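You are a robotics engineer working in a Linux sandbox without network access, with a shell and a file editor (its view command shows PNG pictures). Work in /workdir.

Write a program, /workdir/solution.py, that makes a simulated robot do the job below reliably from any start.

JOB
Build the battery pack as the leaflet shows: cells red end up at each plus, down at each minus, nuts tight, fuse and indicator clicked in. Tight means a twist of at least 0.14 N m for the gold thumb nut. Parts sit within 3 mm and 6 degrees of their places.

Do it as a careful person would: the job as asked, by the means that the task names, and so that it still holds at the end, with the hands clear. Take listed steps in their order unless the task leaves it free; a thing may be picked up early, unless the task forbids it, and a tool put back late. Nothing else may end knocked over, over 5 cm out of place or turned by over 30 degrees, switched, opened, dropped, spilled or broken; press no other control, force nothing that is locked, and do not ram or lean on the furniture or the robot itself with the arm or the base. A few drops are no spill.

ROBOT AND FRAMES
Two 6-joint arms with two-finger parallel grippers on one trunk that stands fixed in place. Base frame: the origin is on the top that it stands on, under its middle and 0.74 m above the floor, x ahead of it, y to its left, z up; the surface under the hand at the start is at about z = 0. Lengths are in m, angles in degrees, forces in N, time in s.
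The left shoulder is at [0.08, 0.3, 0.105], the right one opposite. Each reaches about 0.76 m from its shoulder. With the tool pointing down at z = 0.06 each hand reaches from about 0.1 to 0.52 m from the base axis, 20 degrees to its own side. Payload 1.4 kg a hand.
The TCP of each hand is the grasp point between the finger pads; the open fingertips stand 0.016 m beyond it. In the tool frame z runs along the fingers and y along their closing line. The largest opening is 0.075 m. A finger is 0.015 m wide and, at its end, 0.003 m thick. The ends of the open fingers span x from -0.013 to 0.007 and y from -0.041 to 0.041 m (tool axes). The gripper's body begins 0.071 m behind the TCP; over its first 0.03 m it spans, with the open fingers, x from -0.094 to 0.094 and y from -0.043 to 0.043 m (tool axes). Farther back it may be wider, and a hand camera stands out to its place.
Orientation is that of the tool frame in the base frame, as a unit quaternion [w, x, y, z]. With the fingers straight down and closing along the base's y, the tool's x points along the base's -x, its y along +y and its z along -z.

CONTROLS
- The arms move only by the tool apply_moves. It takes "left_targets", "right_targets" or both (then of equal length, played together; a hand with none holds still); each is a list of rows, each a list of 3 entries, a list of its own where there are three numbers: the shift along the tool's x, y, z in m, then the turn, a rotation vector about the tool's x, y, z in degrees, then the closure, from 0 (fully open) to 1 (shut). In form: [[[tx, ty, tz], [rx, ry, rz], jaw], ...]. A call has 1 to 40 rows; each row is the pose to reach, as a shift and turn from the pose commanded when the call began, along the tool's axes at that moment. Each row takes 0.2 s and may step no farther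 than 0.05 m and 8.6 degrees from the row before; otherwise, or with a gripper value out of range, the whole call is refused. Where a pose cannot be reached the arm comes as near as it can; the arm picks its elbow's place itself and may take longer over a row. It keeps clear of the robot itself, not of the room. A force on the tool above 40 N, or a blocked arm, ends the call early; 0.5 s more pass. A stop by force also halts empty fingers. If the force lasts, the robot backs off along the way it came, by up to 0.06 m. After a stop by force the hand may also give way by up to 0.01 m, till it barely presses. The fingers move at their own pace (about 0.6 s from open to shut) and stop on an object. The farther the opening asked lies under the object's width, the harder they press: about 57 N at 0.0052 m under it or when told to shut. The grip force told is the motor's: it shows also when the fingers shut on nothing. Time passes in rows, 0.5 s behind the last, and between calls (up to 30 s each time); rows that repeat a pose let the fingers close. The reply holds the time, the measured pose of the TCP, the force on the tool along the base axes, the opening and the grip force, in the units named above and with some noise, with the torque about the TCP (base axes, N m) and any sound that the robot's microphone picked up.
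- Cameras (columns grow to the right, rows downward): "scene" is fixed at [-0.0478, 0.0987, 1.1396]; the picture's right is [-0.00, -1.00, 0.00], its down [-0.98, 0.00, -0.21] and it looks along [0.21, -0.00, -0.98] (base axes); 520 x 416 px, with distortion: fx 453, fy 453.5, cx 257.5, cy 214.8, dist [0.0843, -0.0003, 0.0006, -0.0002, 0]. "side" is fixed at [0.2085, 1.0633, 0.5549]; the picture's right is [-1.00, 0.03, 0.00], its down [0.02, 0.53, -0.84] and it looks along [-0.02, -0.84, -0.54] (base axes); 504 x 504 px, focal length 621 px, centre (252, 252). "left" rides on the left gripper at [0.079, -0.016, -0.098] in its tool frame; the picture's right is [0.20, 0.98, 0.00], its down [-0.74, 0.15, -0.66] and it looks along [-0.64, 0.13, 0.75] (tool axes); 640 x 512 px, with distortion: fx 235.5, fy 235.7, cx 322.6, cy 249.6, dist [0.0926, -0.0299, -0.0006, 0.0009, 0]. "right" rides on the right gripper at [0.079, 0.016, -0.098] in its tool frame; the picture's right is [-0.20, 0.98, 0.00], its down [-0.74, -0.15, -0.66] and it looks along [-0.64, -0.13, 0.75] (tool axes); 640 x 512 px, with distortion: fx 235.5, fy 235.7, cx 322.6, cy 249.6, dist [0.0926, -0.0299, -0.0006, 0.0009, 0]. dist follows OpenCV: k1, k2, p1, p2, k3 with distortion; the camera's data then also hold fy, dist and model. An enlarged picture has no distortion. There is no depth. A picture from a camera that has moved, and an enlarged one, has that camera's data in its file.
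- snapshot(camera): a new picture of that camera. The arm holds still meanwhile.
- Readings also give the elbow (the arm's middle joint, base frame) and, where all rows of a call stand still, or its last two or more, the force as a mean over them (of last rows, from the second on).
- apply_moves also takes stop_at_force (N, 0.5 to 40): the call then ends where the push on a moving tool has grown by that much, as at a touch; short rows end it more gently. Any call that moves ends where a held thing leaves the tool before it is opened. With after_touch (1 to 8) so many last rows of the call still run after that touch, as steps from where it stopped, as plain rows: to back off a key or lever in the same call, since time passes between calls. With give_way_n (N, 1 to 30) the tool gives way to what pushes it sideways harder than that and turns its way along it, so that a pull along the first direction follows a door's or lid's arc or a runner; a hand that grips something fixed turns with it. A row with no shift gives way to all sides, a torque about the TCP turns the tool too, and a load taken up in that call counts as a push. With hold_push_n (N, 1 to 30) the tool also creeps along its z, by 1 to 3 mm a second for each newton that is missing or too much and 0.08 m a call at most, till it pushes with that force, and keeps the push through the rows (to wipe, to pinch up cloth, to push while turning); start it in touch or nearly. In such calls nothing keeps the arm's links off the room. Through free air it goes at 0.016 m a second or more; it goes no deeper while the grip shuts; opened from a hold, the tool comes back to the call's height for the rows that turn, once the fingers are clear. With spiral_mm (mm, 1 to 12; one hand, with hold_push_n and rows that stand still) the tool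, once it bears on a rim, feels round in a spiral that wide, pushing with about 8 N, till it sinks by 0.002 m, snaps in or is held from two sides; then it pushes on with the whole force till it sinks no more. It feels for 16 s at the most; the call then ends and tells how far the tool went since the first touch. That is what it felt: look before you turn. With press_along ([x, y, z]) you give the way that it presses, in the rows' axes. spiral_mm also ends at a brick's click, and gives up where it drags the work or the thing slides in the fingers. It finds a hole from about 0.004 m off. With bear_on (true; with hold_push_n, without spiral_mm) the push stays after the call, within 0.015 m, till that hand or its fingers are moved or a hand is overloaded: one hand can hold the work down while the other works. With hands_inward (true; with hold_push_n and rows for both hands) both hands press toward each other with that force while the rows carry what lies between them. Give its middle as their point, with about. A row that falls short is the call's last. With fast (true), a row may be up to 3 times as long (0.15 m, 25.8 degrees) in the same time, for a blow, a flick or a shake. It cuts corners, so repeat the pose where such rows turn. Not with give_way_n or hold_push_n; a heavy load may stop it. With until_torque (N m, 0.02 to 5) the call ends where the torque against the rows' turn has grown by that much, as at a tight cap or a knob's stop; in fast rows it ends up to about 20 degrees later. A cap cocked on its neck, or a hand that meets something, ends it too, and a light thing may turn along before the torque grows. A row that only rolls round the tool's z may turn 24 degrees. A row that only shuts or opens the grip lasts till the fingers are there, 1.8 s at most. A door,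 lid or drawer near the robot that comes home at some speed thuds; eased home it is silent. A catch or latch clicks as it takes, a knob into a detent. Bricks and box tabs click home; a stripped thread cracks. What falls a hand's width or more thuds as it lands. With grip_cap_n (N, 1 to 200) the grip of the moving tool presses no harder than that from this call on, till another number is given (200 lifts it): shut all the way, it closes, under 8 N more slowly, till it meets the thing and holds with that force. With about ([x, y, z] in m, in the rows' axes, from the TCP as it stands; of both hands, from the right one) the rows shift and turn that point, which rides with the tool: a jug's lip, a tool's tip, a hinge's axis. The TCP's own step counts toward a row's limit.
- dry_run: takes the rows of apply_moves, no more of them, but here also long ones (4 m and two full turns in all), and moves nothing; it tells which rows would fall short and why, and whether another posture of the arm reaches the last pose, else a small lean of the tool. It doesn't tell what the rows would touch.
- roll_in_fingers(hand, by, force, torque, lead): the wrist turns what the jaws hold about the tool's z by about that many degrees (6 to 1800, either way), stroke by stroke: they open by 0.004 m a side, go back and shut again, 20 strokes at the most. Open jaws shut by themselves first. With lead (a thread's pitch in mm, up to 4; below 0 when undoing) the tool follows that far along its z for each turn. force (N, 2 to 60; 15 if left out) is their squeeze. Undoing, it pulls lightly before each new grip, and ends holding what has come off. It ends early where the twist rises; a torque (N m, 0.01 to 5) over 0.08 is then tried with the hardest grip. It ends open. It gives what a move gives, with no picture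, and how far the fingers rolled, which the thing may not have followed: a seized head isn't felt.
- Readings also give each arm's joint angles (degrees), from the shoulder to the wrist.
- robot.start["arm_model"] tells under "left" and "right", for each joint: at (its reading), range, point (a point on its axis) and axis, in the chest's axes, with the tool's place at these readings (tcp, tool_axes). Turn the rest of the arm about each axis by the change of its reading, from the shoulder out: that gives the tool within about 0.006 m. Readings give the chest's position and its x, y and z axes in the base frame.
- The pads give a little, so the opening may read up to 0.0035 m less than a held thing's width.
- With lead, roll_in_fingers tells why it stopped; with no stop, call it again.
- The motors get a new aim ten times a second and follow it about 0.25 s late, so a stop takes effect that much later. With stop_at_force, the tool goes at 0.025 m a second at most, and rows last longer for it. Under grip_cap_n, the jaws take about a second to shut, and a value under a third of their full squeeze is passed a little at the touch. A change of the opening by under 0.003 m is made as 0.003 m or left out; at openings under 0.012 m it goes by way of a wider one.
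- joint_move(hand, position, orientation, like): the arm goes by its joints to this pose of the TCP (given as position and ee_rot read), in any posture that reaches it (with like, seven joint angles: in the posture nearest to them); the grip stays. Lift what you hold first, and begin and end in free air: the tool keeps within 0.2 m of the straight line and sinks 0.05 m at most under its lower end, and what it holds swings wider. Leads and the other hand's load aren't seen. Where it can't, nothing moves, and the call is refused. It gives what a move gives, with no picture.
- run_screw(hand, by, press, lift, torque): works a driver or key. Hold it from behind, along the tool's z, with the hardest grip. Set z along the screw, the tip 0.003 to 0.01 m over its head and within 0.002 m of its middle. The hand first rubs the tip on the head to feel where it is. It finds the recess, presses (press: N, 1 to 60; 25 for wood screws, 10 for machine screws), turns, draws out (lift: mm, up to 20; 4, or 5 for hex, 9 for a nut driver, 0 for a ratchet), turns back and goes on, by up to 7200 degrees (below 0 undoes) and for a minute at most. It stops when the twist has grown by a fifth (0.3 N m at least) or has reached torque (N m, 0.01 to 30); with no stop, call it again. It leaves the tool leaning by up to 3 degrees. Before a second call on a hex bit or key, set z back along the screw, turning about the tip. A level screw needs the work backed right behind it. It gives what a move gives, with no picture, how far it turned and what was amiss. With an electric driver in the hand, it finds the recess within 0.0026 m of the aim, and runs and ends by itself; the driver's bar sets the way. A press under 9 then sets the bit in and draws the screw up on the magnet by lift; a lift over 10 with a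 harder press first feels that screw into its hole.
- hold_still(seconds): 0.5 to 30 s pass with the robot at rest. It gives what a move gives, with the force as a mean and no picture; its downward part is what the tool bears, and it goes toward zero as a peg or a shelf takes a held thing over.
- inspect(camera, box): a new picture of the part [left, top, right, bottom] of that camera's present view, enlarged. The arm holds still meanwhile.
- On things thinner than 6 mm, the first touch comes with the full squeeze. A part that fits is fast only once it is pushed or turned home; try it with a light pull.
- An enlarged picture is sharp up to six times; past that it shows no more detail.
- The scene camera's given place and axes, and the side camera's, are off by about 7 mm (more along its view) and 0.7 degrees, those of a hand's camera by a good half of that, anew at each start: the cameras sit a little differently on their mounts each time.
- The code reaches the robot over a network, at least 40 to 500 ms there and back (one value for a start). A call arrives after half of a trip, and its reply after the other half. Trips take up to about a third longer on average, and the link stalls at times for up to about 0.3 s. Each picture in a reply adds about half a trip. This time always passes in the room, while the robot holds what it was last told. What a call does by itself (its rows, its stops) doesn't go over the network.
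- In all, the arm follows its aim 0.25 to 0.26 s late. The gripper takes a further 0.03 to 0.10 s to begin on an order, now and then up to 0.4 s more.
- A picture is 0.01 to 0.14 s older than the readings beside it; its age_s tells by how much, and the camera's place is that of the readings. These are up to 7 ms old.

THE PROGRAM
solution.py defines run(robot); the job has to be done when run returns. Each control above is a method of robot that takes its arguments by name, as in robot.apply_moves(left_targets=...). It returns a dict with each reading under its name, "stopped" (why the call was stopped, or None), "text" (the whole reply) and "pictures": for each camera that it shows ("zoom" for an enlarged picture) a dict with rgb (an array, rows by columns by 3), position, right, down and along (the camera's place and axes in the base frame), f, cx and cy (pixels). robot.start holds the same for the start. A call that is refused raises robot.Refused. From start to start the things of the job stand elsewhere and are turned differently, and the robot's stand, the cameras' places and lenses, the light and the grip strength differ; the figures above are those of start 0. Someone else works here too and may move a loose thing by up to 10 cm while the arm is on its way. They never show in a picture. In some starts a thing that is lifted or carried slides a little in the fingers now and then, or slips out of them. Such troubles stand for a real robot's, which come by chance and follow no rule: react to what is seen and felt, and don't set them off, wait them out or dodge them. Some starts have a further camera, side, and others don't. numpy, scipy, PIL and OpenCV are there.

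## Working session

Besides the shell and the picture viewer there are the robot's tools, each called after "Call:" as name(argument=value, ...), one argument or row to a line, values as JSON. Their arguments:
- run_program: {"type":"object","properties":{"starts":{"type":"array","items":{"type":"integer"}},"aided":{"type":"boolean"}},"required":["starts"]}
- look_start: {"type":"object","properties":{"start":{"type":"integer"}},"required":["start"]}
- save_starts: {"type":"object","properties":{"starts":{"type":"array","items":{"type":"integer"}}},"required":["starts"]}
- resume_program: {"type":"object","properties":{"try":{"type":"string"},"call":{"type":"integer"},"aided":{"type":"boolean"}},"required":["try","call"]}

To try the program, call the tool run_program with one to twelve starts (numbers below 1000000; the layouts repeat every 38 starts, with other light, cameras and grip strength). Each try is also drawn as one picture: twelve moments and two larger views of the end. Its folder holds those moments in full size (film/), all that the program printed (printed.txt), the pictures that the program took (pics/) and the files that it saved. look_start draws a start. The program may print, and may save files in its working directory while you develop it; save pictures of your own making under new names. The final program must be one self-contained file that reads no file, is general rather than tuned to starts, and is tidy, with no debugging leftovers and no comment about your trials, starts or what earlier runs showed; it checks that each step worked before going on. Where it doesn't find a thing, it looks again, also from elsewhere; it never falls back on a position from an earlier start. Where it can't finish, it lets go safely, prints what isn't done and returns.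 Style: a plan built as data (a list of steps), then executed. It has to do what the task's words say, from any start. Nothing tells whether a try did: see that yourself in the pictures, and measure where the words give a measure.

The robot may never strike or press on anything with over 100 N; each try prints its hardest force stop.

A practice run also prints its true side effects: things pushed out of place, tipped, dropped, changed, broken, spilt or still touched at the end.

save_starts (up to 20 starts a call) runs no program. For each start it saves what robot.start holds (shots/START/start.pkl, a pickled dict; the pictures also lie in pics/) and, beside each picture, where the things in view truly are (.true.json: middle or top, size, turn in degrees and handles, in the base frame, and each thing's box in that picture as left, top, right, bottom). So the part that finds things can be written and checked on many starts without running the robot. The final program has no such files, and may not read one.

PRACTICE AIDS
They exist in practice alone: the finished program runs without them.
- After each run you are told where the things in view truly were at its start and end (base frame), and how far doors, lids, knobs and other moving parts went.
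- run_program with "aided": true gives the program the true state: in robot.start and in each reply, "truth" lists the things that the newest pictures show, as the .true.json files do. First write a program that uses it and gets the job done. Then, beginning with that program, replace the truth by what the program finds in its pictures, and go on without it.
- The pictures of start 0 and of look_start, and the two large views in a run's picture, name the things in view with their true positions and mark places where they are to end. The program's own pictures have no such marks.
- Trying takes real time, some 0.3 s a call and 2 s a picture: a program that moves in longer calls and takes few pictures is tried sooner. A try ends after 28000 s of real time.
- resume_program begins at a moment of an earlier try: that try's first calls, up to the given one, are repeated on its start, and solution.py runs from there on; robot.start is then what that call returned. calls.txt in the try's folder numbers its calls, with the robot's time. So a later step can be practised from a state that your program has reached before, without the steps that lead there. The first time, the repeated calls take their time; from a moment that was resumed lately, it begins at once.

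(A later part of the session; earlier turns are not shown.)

```bash
cd /workdir && cat dev/rough.py && cat src/h_plan.py
```

```text
"""python3 dev/rough.py: offline test of moving parts aside"""
import sys,glob,time; sys.path.insert(0,'/workdir/dev')
from ld import *
def patch(j):
    for t in j.bench.things: t.__dict__.setdefault('baffling',False); t.__dict__.setdefault('faint',False); t.__dict__.setdefault('missed_at',None)
    for a in j.bench.arms: a.moved_to(PARKED.copy()); a.barred=[]; a.heard=''
def names(c): return M._name(c[0])+''.join(('~' if g.in_air else '_')+M._name(t) for g,t in zip(c[1:-1:2],c[2::2]))
def plan(j,th,step):
    b=j.bench
    for b.berth in BERTHS:
        try: return Planner(b,th).chain(b.all_of(step.on)[0].pose@step.seat,step.clear,step.firm)
        except Trouble as e: pass
def trial(j,th,step,tag):
    b=j.bench; t=time.time(); c=plan(j,th,step); p0=th.middle.copy(); T0=th.pose.copy()
    if c and not c[0].grip.rough: print(tag,(p0*1000).round(),'proper',names(c),'%.0fs'%(time.time()-t),flush=True); return
    if not c:
        p=Planner(b,th); hs=p.first_holds([*th.kind.grips,*th.kind.edge_grips,*p.rough_grips()])
        if not hs: print(tag,(p0*1000).round(),'NO HOLD',flush=True); return
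        c=[min(hs,key=lambda h:h.cost)]; tag+=' baffled'
    h=c[0]; arm=h.arm
    arm.moved_to(arm.readings_for(raised(h.tool,0.008 if h.grip.rough else HOVER))); arm.width=h.grip.width
    th.reset(inv(h.grasp),np.eye(6)*1e-8,arm); arm.held,arm.grip=th,h.grip
    p=Planner(b,th); node=(arm,arm.grip_now()); t1=time.time()
    try:
        put=not h.grip.rough and p.on_table(node,node)[1] or p.letting_go(*node)
        legs=b.route(arm,arm.readings_for(raised(put.tool,HOVER)),arm.opening)
    except Trouble as e: print(tag,(p0*1000).round(),'FAIL',e,flush=True); return
    top=max(arm.chain.tool(q)[:,2,3].max() for q,_,_ in legs); t2=time.time()-t1
    th.reset(put.place@put.twin,np.eye(6)*1e-8); arm.held=None; arm.moved_to(PARKED.copy())
    tip=angle(T0[2,:3],th.pose[2,:3]); c2=plan(j,th,step) if tip<20 else None
    print(tag,(p0*1000).round(),'berth %.3f'%b.berth,arm.side,'rough'*h.grip.rough,'w %.1f'%(h.grip.width*1000),'->',(th.middle*1000).round(),'moved %.0f tipped %.0f turn %.0f top %.0f'%(np.linalg.norm(th.middle-p0)*1000,tip,gap(h.tool,put.tool)[1],top*1000),'then',c2 and names(c2)+' rough'*c2[0].grip.rough,'%.0fs %.0fs'%(t2,time.time()-t),flush=True)
if __name__=='__main__':
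  if len(sys.argv)==1:
    for run,k in (('055_start94',5),('055_start85',11),('055_start75',11),('055_start66',11),('055_start72',11),('055_start76',12),('053_start67',11)):
        j=job(glob.glob('/workdir/runs/%s/s%d_*.pkl'%(run,k))[0]); patch(j); step=make_plan()[k]
        trial(j,j.loose(step.kind)[0],step,run)
  else:
    k,seed,n,r=map(int,sys.argv[1:5]); where=sys.argv[5]; rng=np.random.default_rng(seed)
    files=sorted(glob.glob('/workdir/runs/05[35]_*/s%d_*.pkl'%k)); step=make_plan()[k]
    for i in range(n):
        f=files[rng.integers(len(files))]; j=job(f); patch(j); b=j.bench; b.misgivings=[]
        th=j.loose(step.kind)[0]
        if th.parent: continue
        for _ in range(2000):
            a=rng.uniform(-100,100); z=0
            p={'foot':b.feet()[rng.integers(2)][1][:2,3]+rng.uniform(.04,.12)*rot(Z,a)[:2,0],'any':rng.uniform([.1,-.35],[.45,.35]),'far':rng.uniform([.42,-.35],[.55,.35])}.get(where)
            if p is None:
                on=b.all_of({'rest':REST,'tray':TRAY,'plate':BASE,'bridge':BRIDGE,'holder':HOLDER}[where])[0]
                p=carry(on.pose,on.shape.middle+on.shape.half*rng.uniform(-.9,.9,3))[:2]; z=on.pose[2,3]+{'rest':.006,'tray':.016,'plate':.008,'bridge':.01,'holder':.01}[where]+.0003
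            T=flat(*p,z,rng.uniform(0,360))@step.kind.rests[r]
            pts=carry(T,step.kind.skin)
            if p[0]>.05 and nearest(pts[None],np.zeros(1),b.obstacles([th]))[0]>0 and nearest(pts[None],np.zeros(1),b.feet())[0]>-0.004: break
        th.reset(T,np.eye(6)*1e-8); trial(j,th,step,f.split('/')[3])
import heapq
import itertools

from g_eyes import *

# ------------------------------------------------- which hand holds it how

JAW_SPARE = 0.016
HOVER, AIR_BACK = 0.035, 0.04
EXCHANGE_COST, SLANT_COST = 5.0, 40.0


def in_mm(length):
    return int(round(length / MM))


def strain(room):
    """The cost of coming so near a joint's limit (degrees)."""
    return np.where(room > JOINT_ROOM, np.maximum(9 - room, 0) ** 2 / 25 + 0.2 / (1 + np.abs(room) / 10), np.inf)


def crowding(room):
    """The cost of having so little room (m)."""
    return np.where(room > -0.0012, (np.maximum(0.005 - room, 0) / 0.003) ** 2, np.inf)


def backed(T, way):
    return T @ pose((0, 0, -way))


def raised(T, way):
    return shifted(T, way * Z)


class Hold:
    """An arm's grip on a part that is at a place; grasp is the tool's pose in the part's frame."""

    def __init__(self, arm, grip, place, twin, cost):
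        self.arm, self.grip, self.place, self.twin, self.cost = arm, grip, place, twin, cost
        self.grasp = twin @ grip.T
        self.tool = place @ self.grasp
        self.opening = grip.width + JAW_SPARE
        self.in_air = False


class Planner:
    """Finds the holds by which a part gets from where it is to its seat, changing hands or grips if it must."""

    def __init__(self, bench, thing):
        self.bench, self.thing, self.kind = bench, thing, thing.kind
        self.obstacles = bench.obstacles([thing])
        self.banks, self.tables = {}, {}

    def strains(self, arm, grip, places, away, way):
        """For each place and twin of the part, the strain of holding it there and going so far away."""
        tools = places[:, None] @ self.kind.twins @ grip.T
        cost = np.full(tools.shape[:2], np.inf)
        near = arm.chain.room(arm.chain.solve(tools)) > -7
        near[:, 1:] &= not grip.rough
        if near.any():
            q = arm.readings_for(np.stack([tools[near], away(tools[near], way)]))
            cost[near] = strain(arm.chain.room(q).min(0)) + np.abs(q[0, :, 5]) / 600
        return cost

    def crowded(self, hold, lift):
        """The cost of the want of room to take a part up from a place or to put it there, and of balks near it."""
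        arm, room = hold.arm, self.bench.room
        q = arm.readings_for(np.array([raised(hold.tool, h) for h in (0, 0.012, 0.026, lift)]))
        least = room(arm, q, in_mm(hold.opening), self.obstacles + [(self.kind.shape, hold.place)]).min()
        if least > -0.0012:
            drawn_out = hold.grip.rough and np.allclose(hold.place, self.thing.pose)
            load = None if drawn_out else (self.kind, inv(hold.grasp))
            shut, mate = in_mm(hold.grip.width), (PARKED, in_mm(FULL_OPENING))
            least = min(least, room(arm, q[:1], shut, self.obstacles)[0], room(arm, q[-1:], shut, self.obstacles, load, mate)[0] + 0.003)
        return float(crowding(least)) + 1.5 * sum(gap(arm.chain.tool(barred), hold.tool)[0] < 0.1 for barred in arm.barred)

    def blinkered(self, hold):
        """Whether something stands between the hand's camera and the part as the hand comes down on it."""
        eye, middle = (raised(hold.tool, 0.02) @ hold.arm.camera.T)[:3, 3], carry(hold.place, self.kind.shape.middle)
        ray = np.linspace(middle, eye, 24)[None, 4:]
        return nearest(ray, np.zeros(1), [(thing.shape, thing.pose) for thing in self.bench.pack()])[0] < 0.003

    def misgiving(self, arm, grip):
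        """The cost of a grip, which grows each time that one like it has let the arm down."""
        def alike(other):
            return abs(other.width - grip.width) < 0.004 and min(gap(twin @ other.T, grip.T)[1] for twin in self.kind.twins) < 25

        return grip.cost + 2.5 * sum(each is arm and alike(other) for each, other in self.bench.misgivings)

    def hold_at(self, arm, grip, place, lift):
        """The best of an arm's holds with one grip at a place."""
        cost = self.strains(arm, grip, place[None], raised, lift)[0]
        best = None
        for k in np.argsort(cost):
            if cost[k] >= (best.cost if best else np.inf):
                break
            hold = Hold(arm, grip, place, self.kind.twins[k], cost[k])
            hold.cost += self.crowded(hold, lift)
            if hold.cost < (best.cost if best else np.inf):
                best = hold
        return best

    def bank(self, where):
        """Places at which the part may change hands."""
        if where not in self.banks:
            rng = self.bench.rng
            if where == "air":
                count = 12000 // len(self.kind.twins) + 600
                middles = rng.uniform([0.16, -0.14, 0.11], [0.42, 0.14, 0.26], (count, 3))
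                places = pose(middles, Rotation.random(count, rng).as_matrix()) @ pose(-self.kind.shape.middle)
            else:
                rest = min(self.kind.rests, key=lambda rest: angle(rest[2, :3], self.thing.pose[2, :3]))
                if self.kind is FUSE or self.kind in (CELL, SPACER, BRIDGE) and abs(rest[2, 2]) < 0.5:
                    rest = self.kind.rests[0]
                yaws = [0] if self.kind.round else range(0, 360 // len(self.kind.twins), 20)
                places = np.array([flat(x, y, 0, yaw) @ rest for x, y in self.bench.free_spots(self.kind) for yaw in yaws])
            self.banks[where] = places.reshape(-1, 4, 4)
        return self.banks[where]

    def table(self, where, arm, grip):
        key = (where, arm, grip)
        if key not in self.tables:
            away, way = (backed, AIR_BACK) if where == "air" else (raised, HOVER)
            self.tables[key] = self.strains(arm, grip, self.bank(where), away, way)
        return self.tables[key]

    def on_table(self, giver, taker):
        """The holds for standing the part on a free spot and taking it anew."""
        cost = self.table("table", *giver).min(1, initial=np.inf) + self.table("table", *taker).min(1, initial=np.inf)
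        best = (np.inf, None, None)
        for k in np.argsort(cost)[:6]:
            if cost[k] + 0.3 < best[0]:
                put = self.hold_at(*giver, self.bank("table")[k], HOVER)
                take = put and self.hold_at(*taker, self.bank("table")[k], HOVER)
                if take and put.cost + take.cost < best[0]:
                    best = (put.cost + take.cost, put, take)
        return best

    def hands_apart(self, giver, taker):
        """For each twin of the taker's grip, the cost of the want of room between the hands and round the part."""
        (first, held), (second, grip) = giver, taker
        tools = self.kind.twins @ grip.T
        least = np.inf
        for shut, wide in ((held.width, grip.width + JAW_SPARE), (held.width + JAW_SPARE, grip.width)):
            skin, margins = hand_skin(second.side, in_mm(wide))
            others = [(hand_shape(first.side, in_mm(shut)), held.T)] + [(self.kind.shape, pose())] * (wide > grip.width)
            least = np.minimum(least, nearest(spread_over(tools, skin), margins, others) - 0.002)
        return crowding(least - 0.004 * (np.abs(tools[:, :3, 1] @ held.T[:3, 1]) > 0.95))

    def in_air(self, giver, taker):
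        """The holds for passing the part from hand to hand."""
        best = (np.inf, None, None)
        apart = self.hands_apart(giver, taker)
        if np.isinf(apart).all():
            return best
        twins, count = self.kind.twins, len(self.kind.twins)
        gives, takes = self.table("air", *giver), self.table("air", *taker)
        useful = np.flatnonzero(np.isfinite(gives.min(1) + takes.min(1)))
        cost = gives[useful, :, None] + takes[useful, None, :] + apart[(np.arange(count) - np.arange(count)[:, None]) % count]
        cost += 4 * self.bank("air")[useful, 2, 3][:, None, None]
        pairs = cost.reshape(len(useful), count * count)
        for k in np.argsort(pairs.min(1))[:12]:
            i, j = divmod(pairs[k].argmin(), count)
            if pairs[k].min() + 0.3 < best[0]:
                place = self.bank("air")[useful[k]] @ twins[i]
                give, take = Hold(*giver, place, twins[0], 0), Hold(*taker, place, twins[(j - i) % count], 0)
                total = pairs[k].min() + self.crowded_in_air(give, take)
                best = min(best, (total, give, take), key=lambda option: option[0])
        return best

    def crowded_in_air(self, give, take):
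        q = [hold.arm.readings_for(np.array([hold.tool, backed(hold.tool, AIR_BACK)])) for hold in (give, take)]
        least = np.inf
        for hold, own, mate, theirs in ((give, q[0], take, q[1]), (take, q[1], give, q[0])):
            wide, load = in_mm(hold.opening), (self.kind, inv(hold.grasp))
            least = min(least, self.bench.room(hold.arm, own, wide, self.obstacles, load).min() - 0.012,
                        self.bench.room(hold.arm, own, wide, [], None, (theirs[0], in_mm(mate.grip.width))).min())
        return float(crowding(least))

    def rough_grips(self):
        """Grips from all round on a part as it lies: at its middle, and near the ends of a long one."""
        shape, T = self.kind.shape, self.thing.pose
        corners, axis, reach = carry(T, shape.corners), T[:3, shape.half.argmax()], shape.half.max() - 0.008
        yaws = math.degrees(math.atan2(axis[1], axis[0])) + np.arange(0, 360, 15)
        for along, yaw, tilt in itertools.product((0, reach, -reach)[:1 + 2 * (reach > 0.02)], yaws, (0, 15, -15, 30, -30, -45, -60)):
            middle = self.thing.middle + along * axis
            width = 2 * np.abs((corners - middle) @ rot(Z, yaw)[:, 1]).max()
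            grip = pinch(np.r_[middle[:2], corners[:, 2].min() + 0.006] / MM, yaw, tilt, width / MM, depth=2.5 - abs(tilt) / 30)
            if width < FULL_OPENING - JAW_SPARE:
                yield Grip(inv(T) @ grip.T, width, grip.depth, abs(tilt) / 30 + width / 0.01 + abs(along) / 0.03, rough=True)

    def first_holds(self, grips):
        holds = list(filter(None, (self.hold_at(arm, grip, self.thing.pose, HOVER) for grip in grips for arm in self.bench.arms)))
        for hold in holds:
            hold.cost += self.misgiving(hold.arm, hold.grip) + 4 * self.blinkered(hold)
        return holds

    def letting_go(self, arm, grip):
        """A hold in which the part, or the fingers, just touch a free spot: near, handy, and tipped towards a good lie."""
        kind, held, spots = self.kind, inv(grip.T), self.bench.free_spots(self.kind)
        unhandy = np.maximum(np.abs(np.linalg.norm(spots - arm.chain.foot[:2], axis=1) - 0.27) - 0.09, 0)
        far = 25 * np.linalg.norm(spots - self.thing.middle[:2], axis=1) + 80 * unhandy + self.bench.rng.uniform(0, 0.5, len(spots))
        ups = [(rest @ twin)[2, :3] for rest in kind.rests[:1 if kind is FUSE else None] for twin in kind.twins]
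        fingertips = hand_shape(arm.side, in_mm(grip.width + JAW_SPARE)).solids[:2]
        points = np.vstack([carry(held, kind.shape.corners)] + [solid.corners for solid in fingertips])
        leans = [rot(Y, tilt) @ rot(X, side) @ DOWN for tilt in range(-60, 61, 20) for side in (0, 45, -45)]
        options = []
        for lean, yaw in itertools.product([arm.pose[:3, :3]] + leans, range(0, 360, 20)):
            tool = pose(R=rot(Z, yaw) @ lean)
            shifts = np.c_[spots - carry(tool @ held, kind.shape.middle)[:2], np.full(len(spots), -carry(tool, points)[:, 2].min())]
            cost = far + strain(arm.chain.room(arm.chain.solve(shifted(tool, shifts))) - 3)
            cost += min(angle((tool @ held)[2, :3], up) for up in ups) / 15 + gap(tool, arm.pose)[1] / 60
            options += [(cost[k], shifted(tool, shifts[k]) @ held) for k in cost.argsort()[:4] if np.isfinite(cost[k])]
        for _, place in sorted(options, key=lambda option: option[0])[:200]:
            if hold := self.hold_at(arm, grip, place, HOVER):
                return hold
        raise Trouble(f"there is no place to put the {kind.name} down")

    def chain(self, seat, lift, firm):
        """The cheapest holds, in turn, from where the part is to the seat: taken, then given up and taken anew, then seated.

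        A part that needs a firm push is best seated with an upright tool. A rough hold comes alone."""
        arms, thing = self.bench.arms, self.thing
        holder = thing.parent if isinstance(thing.parent, Arm) else None
        nodes = [(arm, grip) for arm in arms for grip in self.kind.grips]
        if holder:
            grip = holder.grip_now()
            starts = [Hold(holder, grip, thing.pose, np.eye(4), grip.cost)]
        else:
            starts = self.first_holds(self.kind.grips) or self.first_holds(self.kind.edge_grips) or self.first_holds(self.rough_grips())
        if starts and starts[0].grip.rough:
            return [min(starts, key=lambda hold: hold.cost)]
        last = nodes + [(holder, starts[0].grip)] if holder else nodes
        ends = {node: self.hold_at(*node, seat, lift) for node in last}
        ends = {node: hold for node, hold in ends.items() if hold}
        costs = {node: self.misgiving(*node) for node in last}
        for hold in ends.values():
            hold.cost += firm * SLANT_COST * (1 - hold.tool[2, 2] ** 2) ** 2
        if not starts or not ends:
            raise Trouble(f"no hand can {'seat' if starts else 'take'} the {self.kind.name}")
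        least = min(hold.cost + costs[node] for node, hold in ends.items())

        def to_go(node):
            return min(ends[node].cost if node in ends else np.inf, EXCHANGE_COST + least)

        order = itertools.count()
        queue = [(hold.cost + to_go((hold.arm, hold.grip)), next(order), hold.cost, [hold], None) for hold in starts]
        heapq.heapify(queue)
        reached, tried, best = set(), 0, (np.inf, None)
        while queue and queue[0][0] + tried / 60 < best[0] and tried < 1500:
            _, _, cost, holds, coming = heapq.heappop(queue)
            node = (holds[-1].arm, holds[-1].grip)
            if coming is None and node not in reached:
                reached.add(node)
                if node in ends and cost + ends[node].cost < best[0]:
                    best = (cost + ends[node].cost, holds + [ends[node]])
                for other in nodes if len(holds) < 7 else ():
                    for way in (self.in_air,) * (other[0] is not node[0]) + (self.on_table,):
                        rough = cost + EXCHANGE_COST + costs[other] + 0.5
                        heapq.heappush(queue, (rough + to_go(other), next(order), cost, holds, (way, other)))
            elif coming is not None and coming[1] not in reached:
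                way, other = coming
                extra, give, take = way(node, other)
                tried += 1
                if take:
                    give.in_air = way == self.in_air
                    cost += EXCHANGE_COST + costs[other] + extra
                    heapq.heappush(queue, (cost + to_go(other), next(order), cost, holds + [give, take], None))
        self.tried = tried
        if best[1] is None:
            raise Trouble(f"no way was found to bring the {self.kind.name} to its seat")
        self.total = best[0]
        return best[1]
```

```bash
cd /workdir && cat src/c_parts.py src/j_work.py
```

```text
import itertools
from functools import lru_cache

from b_sight import *

# ------------------------------------------------------ the parts (mm)

POCKETS = [-57.5, -34.5, -11.5, 11.5, 34.5, 57.5]
STUDS = [-82.0, 82.0]
PLATE_TOP, POCKET_RIM, POST_TOP, STUD_TOP = 8.0, 22.0, 48.0, 92.0
CELL_LENGTH, BRIDGE_HEIGHT = 65.0, 10.0
FUSE_X, FUSE_PINS, INDICATOR_X, INDICATOR_PLUG = -36.0, 7.0, 30.0, 6.0
FULL_OPENING = 0.075


def at(x, y, z, R=np.eye(3)):
    return pose(np.array([x, y, z]) * MM, R)


def plus_sign(x, y, z, length, width):
    a, b = length / 2, width / 2
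    return [[x + i, y + j, z] for i, j in ((a, b), (b, b), (b, a), (-b, a), (-b, b), (-a, b),
                                           (-a, -b), (-b, -b), (-b, -a), (b, -a), (b, -b), (a, -b))]


class Grip:
    """A way to hold a part: the tool's pose in the part's frame, and the width between the pads.

    A rough grip isn't square to the part, and serves only to move it to another spot."""

    def __init__(self, T, width, depth, cost=0.0, rough=False):
        self.T, self.width, self.depth, self.cost, self.rough = T, width, depth, cost, rough


def pinch(point, yaw, tilt, width, cost=0.0, depth=8.0):
    """The grip at a point of a part, with the fingertips so deep beyond it."""
    return Grip(at(*point, rot(Z, yaw) @ rot(Y, tilt) @ DOWN) @ at(0, 0, depth - 16), width * MM, depth * MM, cost)


class Kind:
    """A sort of thing: its shape, the turns that leave it the same, how it can be held and lie, and be taken if on edge."""

    def __init__(self, name, shape, same_after=360, grips=(), lying=((X, 0),), edge_grips=()):
        self.name, self.shape, self.grips, self.edge_grips = name, shape, list(grips), list(edge_grips)
        self.round = same_after < 90
        self.twins = spin(Z, np.arange(0, 360, same_after))
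        self.skin = np.vstack([solid.skin(0.006) for solid in shape.solids]) if grips else None
        self.rests = []
        for axis, deg in lying:
            R = rot(axis, deg)
            self.rests.append(pose(-np.r_[(R @ shape.middle)[:2], (shape.corners @ R[2]).min()], R))


def base_kind():
    solids = [block(0, 0, 2.1, PLATE_TOP - 0.1, 196, 68, "dark", 5, 0.7),
              block(0, 0, PLATE_TOP, POCKET_RIM, 139.8, 27.7, "any"),
              block(-88, -22, PLATE_TOP, 17.8, 15.7, 15.7, "red", 1.5, 0.5)]
    for x in STUDS:
        solids += [turned(x, 0, [(PLATE_TOP, 6), (POST_TOP, 6)], "gold", 6),
                   turned(x, 0, [(POST_TOP, 3), (STUD_TOP - 2, 3), (STUD_TOP, 1.9)], "any", 16)]
    mouths = [ring(x, 0, POCKET_RIM, 10.6) for x in POCKETS]
    marks = [Mark(mouth, "dark") for mouth in mouths]
    marks += [Mark(ring(x, 0, PLATE_TOP + 0.1, 5), "bright", mouth) for x, mouth in zip(POCKETS, mouths)]
    marks += [Mark(plus_sign(x, -24, PLATE_TOP, 12.4, 3.15), "red") for x in POCKETS[::2]]
    marks += [Mark(oblong(x, -24, PLATE_TOP, 12.4, 3.2), "bright") for x in POCKETS[1::2]]
    return Kind("base", Shape(solids, marks + [Mark(ring(-88, -22, 17.9, 3.5), "bright")]))


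def cell_kind():
    shape = Shape([turned(0, 0, [(0, 8.2), (0.8, 9), (52, 9)], "teal", 32),
                   turned(0, 0, [(52, 9.03), (64.2, 9.03), (CELL_LENGTH, 8.2)], "red", 32)],
                  [Mark(ring(0, 0, CELL_LENGTH, 3.95), "any")])
    grips = [pinch((0, 0, z), 0, axial + tilt, 18, abs(tilt) / 30)
             for z, axial in ((57.5, 0), (7.5, 180)) for tilt in (0, 15, -15, 30, -30, 45, -45)]
    grips += [pinch((0, 0, 32.5), 0, tilt, 18, 0.5 + abs(abs(tilt) - 90) / 60)
              for tilt in (90, -90, 60, -60, 120, -120)]
    return Kind("cell", shape, 15, grips, [(X, 0), (X, 180), (X, 90)])


def bar_grips(yaws):
    return [pinch((x, 0, 5.5), yaw, tilt, 30, abs(x) / 50 + abs(90 - abs(90 - abs(tilt))) / 30,
                  4.0 - 2.5 * abs(math.sin(math.radians(tilt))))
            for x in (0, -25, 25, -45, 45, -72, 72) for yaw in yaws for tilt in (0, 15, -15, 30, -30, 45, -45, 60, 180, 150, -150)]


def edge_grips(sides, thickness):
    for side, x, yaw, tilt in itertools.product(sides, (0, -45, 45, -72, 72), (0, 180), (0, 30, -30, 45, -45, 60)):
        grip = pinch((x, 0, 7), yaw, tilt, thickness, abs(x) / 50 + abs(tilt) / 30, 7 - abs(tilt) / 15)
        grip.T = at(0, 0, thickness / 2, rot(X, side)) @ grip.T
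        yield grip


def spacer_kind():
    holes = [(x, 9.85) for x in POCKETS] + [(x, 3.9) for x in STUDS]
    marks = [Mark(ring(x, 0, 0, r), "hole", ring(x, 0, 7.3, r)) for x, r in holes]
    return Kind("spacer", Shape([block(0, 0, 0, 8, 184, 30, "yellow", 4.2, 0.5)], marks), 180, bar_grips([0]),
                [(X, 0), (X, 90)], edge_grips([90], 8))


def bridge_kind():
    top = BRIDGE_HEIGHT
    solids = [block(0, 0, 0, top, 184, 30, "any", 4, 0.4), block(-64, 0, 0, top + 0.1, 15.7, 30.1, "red")]
    marks = [Mark(ring(x, 0, top - 0.8, 3.6), "dark") for x in STUDS]
    marks += [Mark(oblong(FUSE_X + dx, 0, top - 0.8, 6.4, 2.1), "dark") for dx in (-6, 6)]
    marks += [Mark(oblong(INDICATOR_X, 5, top - 0.8, 12.4, 5.3), "dark")]
    return Kind("bridge", Shape(solids, marks), 360, bar_grips([0, 180]),
                [(X, 0), (X, 180), (X, 90), (X, -90)], edge_grips([90, -90], top))


def nut_kind():
    shape = Shape([turned(0, 0, [(4.5, 10.26), (13, 10.26)], "gold"), turned(0, 0, [(0, 6.5), (4.5, 6.5)], "gold")],
                  [Mark(ring(0, 0, 13, 4.0), "any")] + [Mark(ring(0, 0, 0, r)[::-1], "any") for r in (6.3, 3.3)])
    grips = [pinch((0, 0, 8.5), 0, axial + tilt, 20.8, abs(tilt) / 15, 5 - abs(tilt) / 15)
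             for axial in (0, 180) for tilt in (0, 10, -10, 20, -20, 30, -30, 45, -45)]
    grips += [pinch((0, 0, 8.5), 0, tilt, 20.8, 4, 2) for tilt in (65, -65, 90, -90, 115, -115)]
    return Kind("nut", shape, 15, grips, [(X, 0), (X, 180), (X, 90), (X, 50)])


def fuse_kind():
    solids = [block(0, 0, FUSE_PINS, 21.5, 23.8, 8.4, "orange"), block(0, 0, 21.5, 24, 25.6, 9.5, "orange")]
    solids += [Solid(np.vstack([oblong(x, 0, FUSE_PINS, 5, 1.8), oblong(x, 0, 0.8, 5, 1.8), oblong(x, 0, 0, 3.4, 0.9)]),
                     "any") for x in (-6, 6)]
    grips = [pinch((-1, 0, 20), 0, tilt, 9.2, abs(tilt) / 30, 4.2) for tilt in (0, 10, -10, 20, -20, 30, -30)]
    grips += [pinch((0, 0, 15 if abs(tilt) < 75 else 13), 90, tilt, 24.5, 1 + min(abs(tilt + 20), abs(abs(tilt) - 90)) / 45,
                    6 if abs(tilt) < 30 else 0)
              for size in (0, 20, 40, 47, 55, 62, 70, 80, 90, 100, 112, 125) for tilt in sorted({size, -size})]
    grips += [pinch((0, 0, 15), 0, tilt, 8.8, 4, 0) for tilt in (90, -90, 180)]
    return Kind("fuse", Shape(solids), 180, grips, [(X, 88), (Y, 90), (X, 180)])


def indicator_kind():
    plug = Solid(np.vstack([oblong(0, 5, INDICATOR_PLUG, 12, 4.9), oblong(0, 5, 0.8, 12, 4.9), oblong(0, 5, 0, 11, 4)]), "dark")
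    solids = [block(0, 0, INDICATOR_PLUG + 0.2, 20, 36, 21.9, "blue", 2, 0.6), plug]
    marks = [Mark(oblong(0, 2.2, 20.2, 30, 13), "glass"), Mark(ring(12, -7.4, 20.6, 2.0), "bright")]
    grips = [pinch((0, 0, 14), yaw, tilt, 36, abs(90 - abs(90 - abs(tilt))) / 30, 5 - 3 * abs(math.sin(math.radians(tilt))))
             for yaw in (90, -90) for tilt in (0, 15, -15, 30, -30, 45, -45, 60, -60, 90, -90, 135, -135, 180)]
    grips += [pinch((0, 0, 13.5), yaw, tilt, 22, 3 + abs(90 - abs(90 - abs(tilt))) / 30, 4 - 2 * abs(math.sin(math.radians(tilt))))
              for yaw in (0, 180) for tilt in (0, 25, -25, 55, -55, 150, -150, 180)]
    return Kind("indicator", Shape(solids, marks), 360, grips, [(X, 23), (X, 180), (X, 90), (X, -90)])


def leaflet_kind():
    def patch(left, right, low, high, cue):
        return Mark(on_leaflet(oblong((left + right) / 2, (low + high) / 2, 0, right - left, high - low)), cue)

    sheet = patch(-210, 210, 0, 297, "any")
    stand = Solid(np.vstack([sheet.outline / MM, [[-210, 200, 0], [210, 200, 0]]]), "none")
    return Kind("leaflet", Shape([stand], [sheet, patch(8, 193, 12.7, 76, "dark"), patch(111, 146, 33.1, 54.3, "any"),
                                           patch(54, 78.5, 38.6, 49.3, "orange"), patch(34, 47, 30, 59, "red")]))


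def on_leaflet(points):
    """Points on the leaflet's sloping sheet, from their places across it and up it."""
    return np.asarray(points, float) @ rot(X, 58.5).T


LEAFLET = leaflet_kind()
TRAY = Kind("cell tray", Shape([block(0, 0, 0, 16, 144, 88, "none", 3)], [Mark(oblong(0, 0, 16, 144, 88, 3), "bright")]), 180)
HOLDER = Kind("fuse holder", Shape([block(0, 0, 0, 10, 96, 32, "dark", 2)]), 180)
REST = Kind("rest", Shape([block(0, 0, 0, 6, 132, 104, "none")] + [block(x, 0, 0, 16, 16, 104, "none") for x in (-58, 58)]), 180)
BASE, CELL, SPACER, BRIDGE = base_kind(), cell_kind(), spacer_kind(), bridge_kind()
NUT, FUSE, INDICATOR = nut_kind(), fuse_kind(), indicator_kind()

# A finger's cross-sections: z, its far x, its near x, its thickness.
FINGER = [(16.4, -4.5, 6.5, 3.1), (-10, -30, 6.5, 6.85), (-42, -56, 7, 18.4), (-62, -90, 8, 26)]
CAMERA_MOUNTS = {"left": at(78.65, -16.25, -97.55, rot_of(np.radians([-34.37, -27.96, 74.69]))),
                 "right": at(78.6, 16.3, -98.45, rot_of(np.radians([-29.50, -36.25, 96.79])))}


@lru_cache(maxsize=None)
def hand_shape(side, opening):
    """The gripper in its tool frame for an opening in mm: fingertips first, then finger blades, then the rest."""
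    def section(sign, z, far, near, thick):
        y = opening / 2 + 0.035 * (16 - max(z, -42))
        return [[far, sign * y, z], [near, sign * y, z], [near, sign * (y + thick), z], [far + thick, sign * (y + thick), z]]

    solids = [Solid(section(sign, *upper) + section(sign, *lower), "dark" if k < 2 else "none")
              for k, (upper, lower) in enumerate(zip(FINGER, FINGER[1:])) for sign in (-1, 1)]
    y = CAMERA_MOUNTS[side][1, 3] / MM
    return Shape(solids + [block(-44, 0, -90, -62, 104, max(86, opening + 52), "none"),
                           turned(-44, 0, [(-170, 32), (-90, 32)], "none", 12), block(-82, 0, -112, -88, 28, 40, "none"),
                           block(80, y, -118, -92, 26, 26, "none"), block(28, y / 2, -128, -106, 84, 30, "none")])


@lru_cache(maxsize=None)
def hand_skin(side, opening):
    """Points on the gripper, and the room that each should be given."""
    sizes = [(3.5, 0.0)] * 2 + [(7, 1.5)] * 2 + [(13, 5.0)] * 7
    skins = [(solid.skin(spacing * MM), room * MM) for solid, (spacing, room) in zip(hand_shape(side, opening).solids, sizes)]
    return np.vstack([p for p, _ in skins]), np.concatenate([np.full(len(p), room) for p, room in skins])
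from i_find import *

# -------------------------------------------------------------- the handwork

SEEN, HIDDEN, MISSING = "seen", "hidden", "missing"


class Moved(Trouble):
    """A thing is not quite where the plan took it to be."""


def doubts_about(thing):
    """How far a thing may have gone since it was last seen: a little, or more."""
    if isinstance(thing.parent, Arm):
        A = adjoint(inv(thing.T) @ pose((0, 0, 0.008)))
        return [A @ spread_of(*sizes) @ A.T for sizes in (((1.2, 0.4, 1.2), (1, 2, 1)), ((4, 0.6, 4), (2, 10, 2)))]
    R = thing.pose[:3, :3]
    yaw = 0.01 if thing.kind.round and abs(R[2, 2]) > 0.9 else 1
    if thing.step:
        return [spread_of(0.3, (0.3, 0.3, 0.2 * yaw), R), spread_of((0.7, 0.7, 3), (2, 2, 0.5 * yaw), R)]
    return [spread_of((1.5, 1.5, 0.3), (0.3, 0.3, 1.5 * yaw), R), spread_of((10, 10, 1.5), (1.5, 1.5, 12 * yaw), R)]


def box_round(points, margin):
    return np.vstack([points + margin, points - margin])


class Hands:
    """Takes parts up, passes them on and puts them down, looking at each stage."""

    def __init__(self, bench, eyes):
        self.bench, self.eyes = bench, eyes

    def look(self, arm, things, points=None, untouched=()):
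        """Measure things with a hand's camera, and tell for each whether it is seen, hidden or missing."""
        view = self.eyes.close_up(arm.side, corners_of(things) if points is None else points, 0.014)
        found = []
        for thing in things:
            if thing.kind is BASE:
                self.eyes.follow_pack(view, *doubts_about(thing))
            fit = self.eyes.measure(view, thing, doubts_about(thing)[:1 if thing in untouched or thing.kind is BASE else 2])
            found.append(HIDDEN if fit.count < 25 else SEEN if shows(fit, thing) else MISSING)
            thing.missed_at = thing.middle if found[-1] == MISSING and thing.parent is None else None
        return found

    def park(self, arm):
        if np.abs(arm.q - PARKED).max() > 6:
            self.bench.travel(arm, PARKED)

    def go(self, arm, T, opening=None):
        q = arm.readings_for(T)
        if arm.chain.room(q) < 0.3:
            raise Moved(f"the {arm.side} arm doesn't reach")
        self.bench.travel(arm, q, opening)

    def visit(self, arm, things, unlike=()):
        """Take an arm to where its camera sees things well; False if there is no such place."""
        for _ in range(3):
            try:
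                self.bench.travel(arm, self.eyes.vantage(arm, things, unlike))
                return True
            except Trouble:
                self.back_off(arm)
        return False

    def back_off(self, arm):
        """Draw a hand straight back from whatever it is close to."""
        for _ in range(3):
            aims = [arm.pose, raised(arm.pose, 0.025), backed(arm.pose, 0.025)]
            q = arm.readings_for(np.array(aims))
            room = self.bench.own_room(arm, q, arm.opening) + [0.001, 0.002, 0] - (arm.chain.room(q) < [-9, 0.5, 0.5])
            if room[0] > 0.012 or room.argmax() == 0:
                return
            try:
                arm.glide(aims[room.argmax()], 0.006)
            except Trouble:
                return

    def sight(self, arm, thing):
        """Look at the part that a hand is about to take, till it is seen to keep still; a hidden one is left to the fingers."""
        first = before = carry(thing.pose, thing.shape.corners)
        held = isinstance(thing.parent, Arm)
        for _ in range(6):
            found = self.look(arm, [thing], untouched=[thing] * held)[0]
            if found == HIDDEN or found == MISSING and held:
                return
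            if found == MISSING:
                break
            now = carry(thing.pose, thing.shape.corners)
            if np.linalg.norm(now - first, axis=1).max() > 0.014:
                raise Moved(f"the {thing.kind.name} lies a little elsewhere")
            if np.linalg.norm(now - before, axis=1).max() < 0.002:
                return
            before = now
        if not held:
            self.bench.lose(thing)
        raise Trouble(f"the {thing.kind.name} is not where it was")

    def grasp(self, hold, thing, away, way):
        """Come in on a part from so far away, and shut the fingers on it."""
        arm = hold.arm

        def tool(distance):
            return away(thing.pose @ hold.grasp, distance)

        self.go(arm, tool(way), hold.opening)
        self.sight(arm, thing)
        arm.glide(tool(0.02), 0.008)
        arm.settle(tool(0.02), within=0.001, tries=2)
        self.sight(arm, thing)
        arm.glide(tool(0), 0.005)
        arm.settle(tool(0), within=0.0009, tries=3)
        arm.set_jaws(0, grip_cap_n=15 if hold.grip.rough else 200)
        if not (arm.width > 0.007 if hold.grip.rough else -0.0045 < arm.width - hold.grip.width < 0.003):
            width = in_mm(arm.width)
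            arm.set_jaws(hold.opening)
            arm.glide(away(arm.pose, way), 0.008)
            self.bench.misgivings.append((arm, hold.grip))
            thing.examined = False
            thing.loosen(doubts_about(thing)[1])
            raise Trouble(f"the fingers shut to {width} mm on the {thing.kind.name}")
        pads, meant = pose((0, 0, 0.016 - hold.grip.depth)), inv(hold.grasp)
        slip = offset(pads, inv(arm.pose) @ thing.pose @ hold.grasp @ pads) * [1, 0, 1, 0, 1, 0]
        T = nudge(pads, slip) @ inv(pads) @ meant
        A = adjoint(inv(T) @ pads)
        thing.reset(T, A @ spread_of((0.7, 0.3, 0.7), (1, 1.5, 1)) @ A.T, arm)
        arm.held, arm.grip = thing, copy.copy(hold.grip)
        if hold.grip.rough:
            arm.grip.width = arm.width

    def check_grip(self, arm):
        thing = arm.held
        if arm.width < arm.grip.width - 0.006:
            self.bench.lose(thing)
            raise Trouble(f"the {thing.kind.name} has slipped out")

    def check_held(self, arm):
        self.check_grip(arm)
        if not arm.grip.rough:
            self.look(arm, [arm.held])

    def release(self, arm, parent=None):
        arm.held.attach(parent)
        arm.held = None
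        arm.set_jaws(arm.grip.width + JAW_SPARE)

    def take(self, hold, thing):
        arm = hold.arm
        self.park(self.bench.other(arm))
        self.grasp(hold, thing, raised, HOVER)
        arm.glide(raised(arm.pose, 0.008 if hold.grip.rough else HOVER), 0.006)
        self.check_held(arm)

    def stand(self, hold, thing):
        """Put a held part down on the table."""
        arm, place = hold.arm, hold.place @ hold.twin
        self.park(self.bench.other(arm))
        self.go(arm, raised(hold.tool, HOVER))
        self.check_held(arm)
        tool = place @ inv(thing.T)
        arm.glide(raised(tool, 0.008), 0.008)
        arm.settle(raised(tool, 0.008), within=0.001, tries=2)
        arm.glide(raised(tool, -0.005), 0.003)
        self.release(arm)
        thing.reset(shifted(place, (thing.pose - place)[:3, 3] * [1, 1, 0]), 2 * doubts_about(thing)[0])
        arm.glide(raised(arm.pose, HOVER), 0.006)
        if arm.grip.rough:
            thing.examined = False
            raise Moved(f"the {thing.kind.name} was moved to where it can be gripped")
        self.sight(arm, thing)

    def put_away(self, arm):
        """Stand a held part on a free spot."""
        thing = arm.held
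        planner, node = Planner(self.bench, thing), (arm, arm.grip_now())
        self.stand(not arm.grip.rough and planner.on_table(node, node)[1] or planner.letting_go(*node), thing)

    def move_aside(self, thing):
        """Take a part by whatever grip there is, and put it on a free spot."""
        planner = Planner(self.bench, thing)
        holds = planner.first_holds([*thing.kind.grips, *thing.kind.edge_grips, *planner.rough_grips()])
        if holds:
            self.take(min(holds, key=lambda hold: hold.cost), thing)
            self.put_away(thing.parent)

    def pass_on(self, give, take, thing):
        """Pass a held part to the other hand."""
        giver, taker = give.arm, take.arm
        self.park(taker)
        self.go(giver, give.tool)
        self.check_held(giver)
        self.grasp(take, thing, backed, AIR_BACK)
        giver.held = None
        giver.set_jaws(give.opening)
        giver.glide(backed(giver.pose, AIR_BACK), 0.008)
        self.check_held(taker)

    def fetch(self, things, seat, lift, firm):
        """Bring one of the things into a hold from which it can be seated; gives that hold and the thing."""
        for _ in range(12):
            holds, thing = self.first_chain(things, seat, lift, firm)
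            things = [thing]
            if not isinstance(thing.parent, Arm):
                self.take(holds[0], thing)
            elif holds[0].grip.rough:
                self.put_away(thing.parent)
            elif len(holds) == 2:
                return holds[1], thing
            elif holds[1].in_air:
                self.pass_on(holds[1], holds[2], thing)
            else:
                self.stand(holds[1], thing)
        raise Trouble(f"the {things[0].kind.name} does not come into a good grip")

    def first_chain(self, things, seat, lift, firm):
        """The holds for the first of the things that can be brought to the seat, if need be close by the robot itself.

        Where there are none, the part is to be looked at again, and after that it is moved."""
        for self.bench.berth, thing in itertools.product(BERTHS, things):
            try:
                return Planner(self.bench, thing).chain(seat, lift, firm), thing
            except Trouble as trouble:
                failure = trouble
        thing = things[0]
        thing.examined, thing.baffling = False, not thing.baffling
        if not thing.baffling and not thing.parent:
            self.move_aside(thing)
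        raise failure
```

```bash
cd /workdir && cat src/l_job.py
```

```text
from k_seat import *

# ----------------------------------------------------------------- the plan

class Step:
    """One line of the plan: an action on the part of a kind whose seat is a pose on another part.

    Heights over the seat (mm): clear of the pack, the mouth where the part enters, and where it may be let go,
    give or take the spare. play is how far it may be to the side and still enter."""

    def __init__(self, text, action, kind, on, seat, clear=0, mouth=0, let_go=0, spare=2.5, play=1.0):
        self.text, self.action, self.kind, self.on, self.seat = text, action, kind, on, seat
        self.firm = action == "click_in"
        self.clear, self.mouth, self.let_go, self.spare, self.play = (v * MM for v in (clear, mouth, let_go, spare, play))


def make_plan():
    cell = dict(clear=73, mouth=14, let_go=2, play=1.2)
    nut_height = PLATE_TOP + CELL_LENGTH + BRIDGE_HEIGHT
    plan = [Step(f"cell red end up at plus {k + 1}", "seat", CELL, BASE, at(x, 0, PLATE_TOP), **cell)
            for k, x in enumerate(POCKETS[::2])]
    plan += [Step(f"cell red end down at minus {k + 1}", "seat", CELL, BASE, at(x, 0, PLATE_TOP + CELL_LENGTH, rot(X, 180)), **cell)
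             for k, x in enumerate(POCKETS[1::2])]
    plan += [Step("spacer over the cells", "seat", SPACER, BASE, at(0, 0, POST_TOP), 54, 44, 1, play=0.8),
             Step("bridge on the cells", "seat", BRIDGE, BASE, at(0, 0, PLATE_TOP + CELL_LENGTH), 30, 19, 1, play=0.8)]
    plan += [Step(f"nut {k + 1} on its stud", "screw_on", NUT, BASE, at(STUDS[k], 0, nut_height), 21, 9, 5.5, 2.0, 0.8) for k in (0, 1)]
    plan += [Step("both nuts tight", "tighten", NUT, BASE, None),
             Step("fuse clicked in", "click_in", FUSE, BRIDGE, at(FUSE_X, 0, BRIDGE_HEIGHT - FUSE_PINS), 19, 7, 3.5, 0.3, 0.5),
             Step("indicator clicked in", "click_in", INDICATOR, BRIDGE, at(INDICATOR_X, 0, BRIDGE_HEIGHT - INDICATOR_PLUG),
                  19, 6, 3.5, 0.3, 0.6)]
    return plan


OUTLOOKS = (-60, 45, -10, 85, -100, 20, -35)
TRIES = 12


class Job:
    """Carries the steps out, and recovers from what goes wrong."""

    def __init__(self, robot):
        self.robot = robot
        self.bench = Bench(robot)
        self.eyes = Eyes(self.bench)
        self.finder, self.hands = Finder(self.bench, self.eyes), Hands(self.bench, self.eyes)
        self.mapped = self.oriented = False

    def swing_to(self, angle):
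        for arm in self.bench.arms:
            q = np.r_[angle, PARKED[1:]]
            if np.abs(arm.q - q).max() > 6 and (angle == PARKED[0] or self.bench.own_room(arm, q, arm.opening)[0] > 0):
                self.bench.travel(arm, q)

    def survey(self):
        """Look over the bench with the arms here and there, till nothing is missing."""
        bench, eyes, finder = self.bench, self.eyes, self.finder
        views, first = [], []
        if not self.mapped:
            first = [copy.copy(eyes.lenses["scene"])]
            first[0].name, first[0].arms = "scene", finder.arms_in("scene")
        for k, angle in enumerate(OUTLOOKS):
            self.swing_to(angle)
            views.append(finder.prepared(eyes.panorama("scene")))
            if k == 0 and self.mapped:
                self.recheck(views[0])
            if k or self.mapped:
                finder.search(views[-2:] if bench.all_of(BASE) else views)
            for name in eyes.cameras:
                if k and name != "scene" and finder.missing():
                    finder.search([finder.prepared(eyes.panorama(name))])
            if not any(kind.grips or kind is BASE or k < 2 and not self.mapped for kind in finder.missing()):
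                break
        wanting = [kind.name for kind in finder.missing() if kind not in FIXTURES]
        if bench.all_of(BASE) and not self.mapped:
            finder.map_clutter(views + first)
            self.mapped = finder.disturbed = True
        if wanting:
            finder.mirages.clear()
            print("not found:", ", ".join(wanting))

    def recheck(self, view):
        """Forget the loose things that a view shows to have gone."""
        for thing in list(self.bench.things):
            if thing.parent is None and thing.kind not in FIXTURES:
                fit = self.eyes.fit(view, thing, doubts_about(thing)[0])
                if fit.count >= 25 and fit.score < 0.45:
                    self.bench.lose(thing)

    def get_bearings(self):
        """Let each arm learn its faults from two views of the base, or of what is nearer to it."""
        bench = self.bench
        for arm in bench.arms:
            self.hands.park(bench.other(arm))
            marks = [thing for thing in bench.things if thing.kind in (BASE, TRAY, SPACER)]
            mark = min(marks, key=lambda thing: np.linalg.norm(thing.pose[:3, 3] - arm.chain.foot) - 0.25 * (thing.kind is BASE))
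            places, checked = [], False
            for _ in range(2):
                if self.hands.visit(arm, [mark], places):
                    places.append(arm.camera.pose[:3, 3])
                    checked = checked or self.eyes.check_fingers(arm)
                    if self.hands.look(arm, [mark])[0] == MISSING and mark.kind is BASE:
                        bench.lose(mark)
                        raise Trouble("the base is not where it was")
        self.oriented = True

    def examine(self, thing):
        """See from close by how a part lies, from another side than the last time."""
        bench = self.bench
        for arm in sorted(bench.arms, key=lambda arm: np.linalg.norm(thing.pose[:3, 3] - arm.chain.foot)):
            self.hands.park(bench.other(arm))
            if self.hands.visit(arm, [thing], thing.seen_from):
                thing.seen_from = [arm.camera.pose[:3, 3]]
                view = self.finder.prepared(self.eyes.close_up(arm.side, corners_of([thing]), 0.05))
                fit = self.eyes.fit(view, thing, doubts_about(thing)[1])
                bench.lose(thing)
                if thing not in self.finder.search([view]):
                    if fit.score < FINE_FIT or fit.count < 25:
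                        self.finder.mirages.append((thing.kind, thing.pose))
                        raise Trouble(f"the {thing.kind.name} is not where it was")
                    self.finder.take_in(thing.kind, view, fit)
                break
        thing.examined = True

    def look_in_seat(self, step):
        """See whether a part that was lost over its seat has got into it."""
        bench = self.bench
        thing = bench.add(step.kind, pose(), np.eye(6))
        thing.reset(raised(step.seat, step.let_go / 2), spread_of((0.6, 0.6, 2.5), (1, 1, 0.3)), bench.all_of(step.on)[0])
        found = HIDDEN
        for arm in bench.arms:
            self.hands.park(bench.other(arm))
            if found == HIDDEN and self.hands.visit(arm, [thing, thing.parent]):
                found = self.hands.look(arm, bench.pack() + [thing], box_round(corners_of([thing]), 0.03), [thing])[-1]
        if found == SEEN:
            thing.step = thing.bound_for = step
        else:
            bench.lose(thing)

    def take_stock(self, step):
        """Make sure that the base and the parts for a step are known, and that the arms have their bearings."""
        bench = self.bench
        for thing in list(bench.lost):
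            bound_for, thing.bound_for = thing.bound_for, None
            if bound_for and bench.all_of(bound_for.on) and not self.fitted_by(bound_for):
                self.look_in_seat(bound_for)
        if any(kind in (BASE, step.kind) for kind in self.finder.missing()) or bench.lost or not self.mapped:
            self.survey()
        if not bench.all_of(BASE):
            raise Trouble("the base is not to be found")
        if not self.oriented:
            self.get_bearings()

    def loose(self, kind):
        """The parts of a kind that are still to be fitted: one in hand, else first those most in the way."""
        bench = self.bench
        things = [thing for thing in bench.all_of(kind) if not thing.step]
        if not things:
            raise Trouble(f"no {kind.name} is to be found")
        base = bench.all_of(BASE)[0]
        return [thing for thing in things if thing.parent] or sorted(
            things, key=lambda thing: gap(thing.pose, base.pose)[0] + 0.15 * self.finder.over(TRAY, thing.pose[:3, 3]))

    def fitted_by(self, step):
        return next((thing for thing in self.bench.all_of(step.kind) if thing.step and np.allclose(thing.step.seat, step.seat)), None)

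    def bring_in(self, step):
        """Fetch a part and lower it into its seat, still held."""
        things = self.loose(step.kind)
        if not things[0].examined and not things[0].parent:
            self.examine(things[0])
        hold, thing = self.hands.fetch(things, self.bench.all_of(step.on)[0].pose @ step.seat, step.clear, step.firm)
        seating = Seating(self.hands, step, thing, hold.arm)
        seating.insert(hold.twin)
        return seating

    def seat(self, step):
        if not self.fitted_by(step):
            seating = self.bring_in(step)
            seating.leave()
            seating.confirm()
        thing = self.fitted_by(step)
        if abs(thing.T[2, 3] - step.seat[2, 3]) > 0.003:
            thing.attach(None)
            thing.step = None
            raise Trouble(f"the {thing.kind.name} sits too high")

    def screw_on(self, step):
        if not self.fitted_by(step):
            seating = self.bring_in(step)
            arm, nut, grasp = seating.arm, seating.thing, inv(seating.thing.T)
            seating.expect(seating.height())
            arm.held = None
            Screwing(self.hands, nut).catch_thread(arm, grasp)
            arm.set_jaws(0.036)
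            arm.glide(raised(arm.pose, 0.025), 0.006)
            seating.confirm()
        Screwing(self.hands, self.fitted_by(step)).run_down()

    def tighten(self, step):
        """Tighten the nuts by turns, so that the bridge stays level, till neither gives."""
        nuts, firm = [Screwing(self.hands, nut) for nut in self.bench.all_of(step.kind) if nut.step], []
        if len(nuts) < 2:
            raise Trouble("a nut is not on its stud")
        for nut in nuts[::-1] * 10:
            firm.append(nut.tighten())
            if firm[-2:] == [True, True]:
                return
        raise Trouble("the nuts do not come tight")

    def click_in(self, step):
        thing = self.fitted_by(step)
        if thing:
            seating = Seating(self.hands, step, thing, self.bench.arms[0])
            seating.seat = step.seat @ min(thing.kind.twins, key=lambda twin: gap(step.seat @ twin, thing.T)[1])
            seating.press_on_top()
        else:
            seating = self.bring_in(step)
            seating.leave(0 if seating.clicked else 0.002)
        seating.confirm()
        if seating.height() > (0.0022 if seating.clicked else 0.0008) or not (seating.clicked or thing):
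            raise Trouble(f"the {step.kind.name} has not clicked in")

    def recover(self):
        """Free the hands, see what they still hold, and find what is lost."""
        for arm in self.bench.arms:
            arm.rest()
            if arm.held and arm.width < arm.grip.width - 0.006:
                self.bench.lose(arm.held)
            if not arm.held:
                arm.set_jaws(max(arm.width + 0.012, 0.036) if arm.width < 0.05 else arm.width, grip_cap_n=200)
        for arm in sorted(self.bench.arms, key=lambda arm: bool(arm.held)):
            self.hands.back_off(arm)

    def carry_out(self, step):
        """Try a step till it is done; a part that keeps failing in the hand is put down and taken anew."""
        failure, self.bench.berth, self.bench.misgivings, in_hand = None, BERTHS[0], [], 0
        for arm in self.bench.arms:
            arm.barred.clear()
        for _ in range(TRIES):
            try:
                if failure:
                    self.recover()
                    holders = [arm for arm in self.bench.arms if arm.held]
                    in_hand = in_hand + (not isinstance(failure, Moved)) if holders else 0
                    if in_hand > 2:
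                        self.hands.put_away(holders[0])
                self.take_stock(step)
                return getattr(self, step.action)(step)
            except (Trouble, self.robot.Refused) as trouble:
                failure = trouble
                print(f"{step.text}: {trouble}")
        raise Trouble(str(failure))

    def clear_hands(self):
        """Put down what is still held, and take both arms out of the way."""
        self.recover()
        try:
            for arm in self.bench.arms:
                if arm.held:
                    self.hands.put_away(arm)
        finally:
            for arm in self.bench.arms:
                self.hands.park(arm)


def run(robot):
    job, steps = Job(robot), make_plan()
    try:
        while steps:
            job.carry_out(steps[0])
            print("done:", steps.pop(0).text)
    except Trouble as trouble:
        print("gave up:", trouble)
    finally:
        if steps:
            print("not done:", "; ".join(step.text for step in steps))
        try:
            job.clear_hands()
        except (Trouble, robot.Refused) as trouble:
            print("the hands could not be cleared:", trouble)
```

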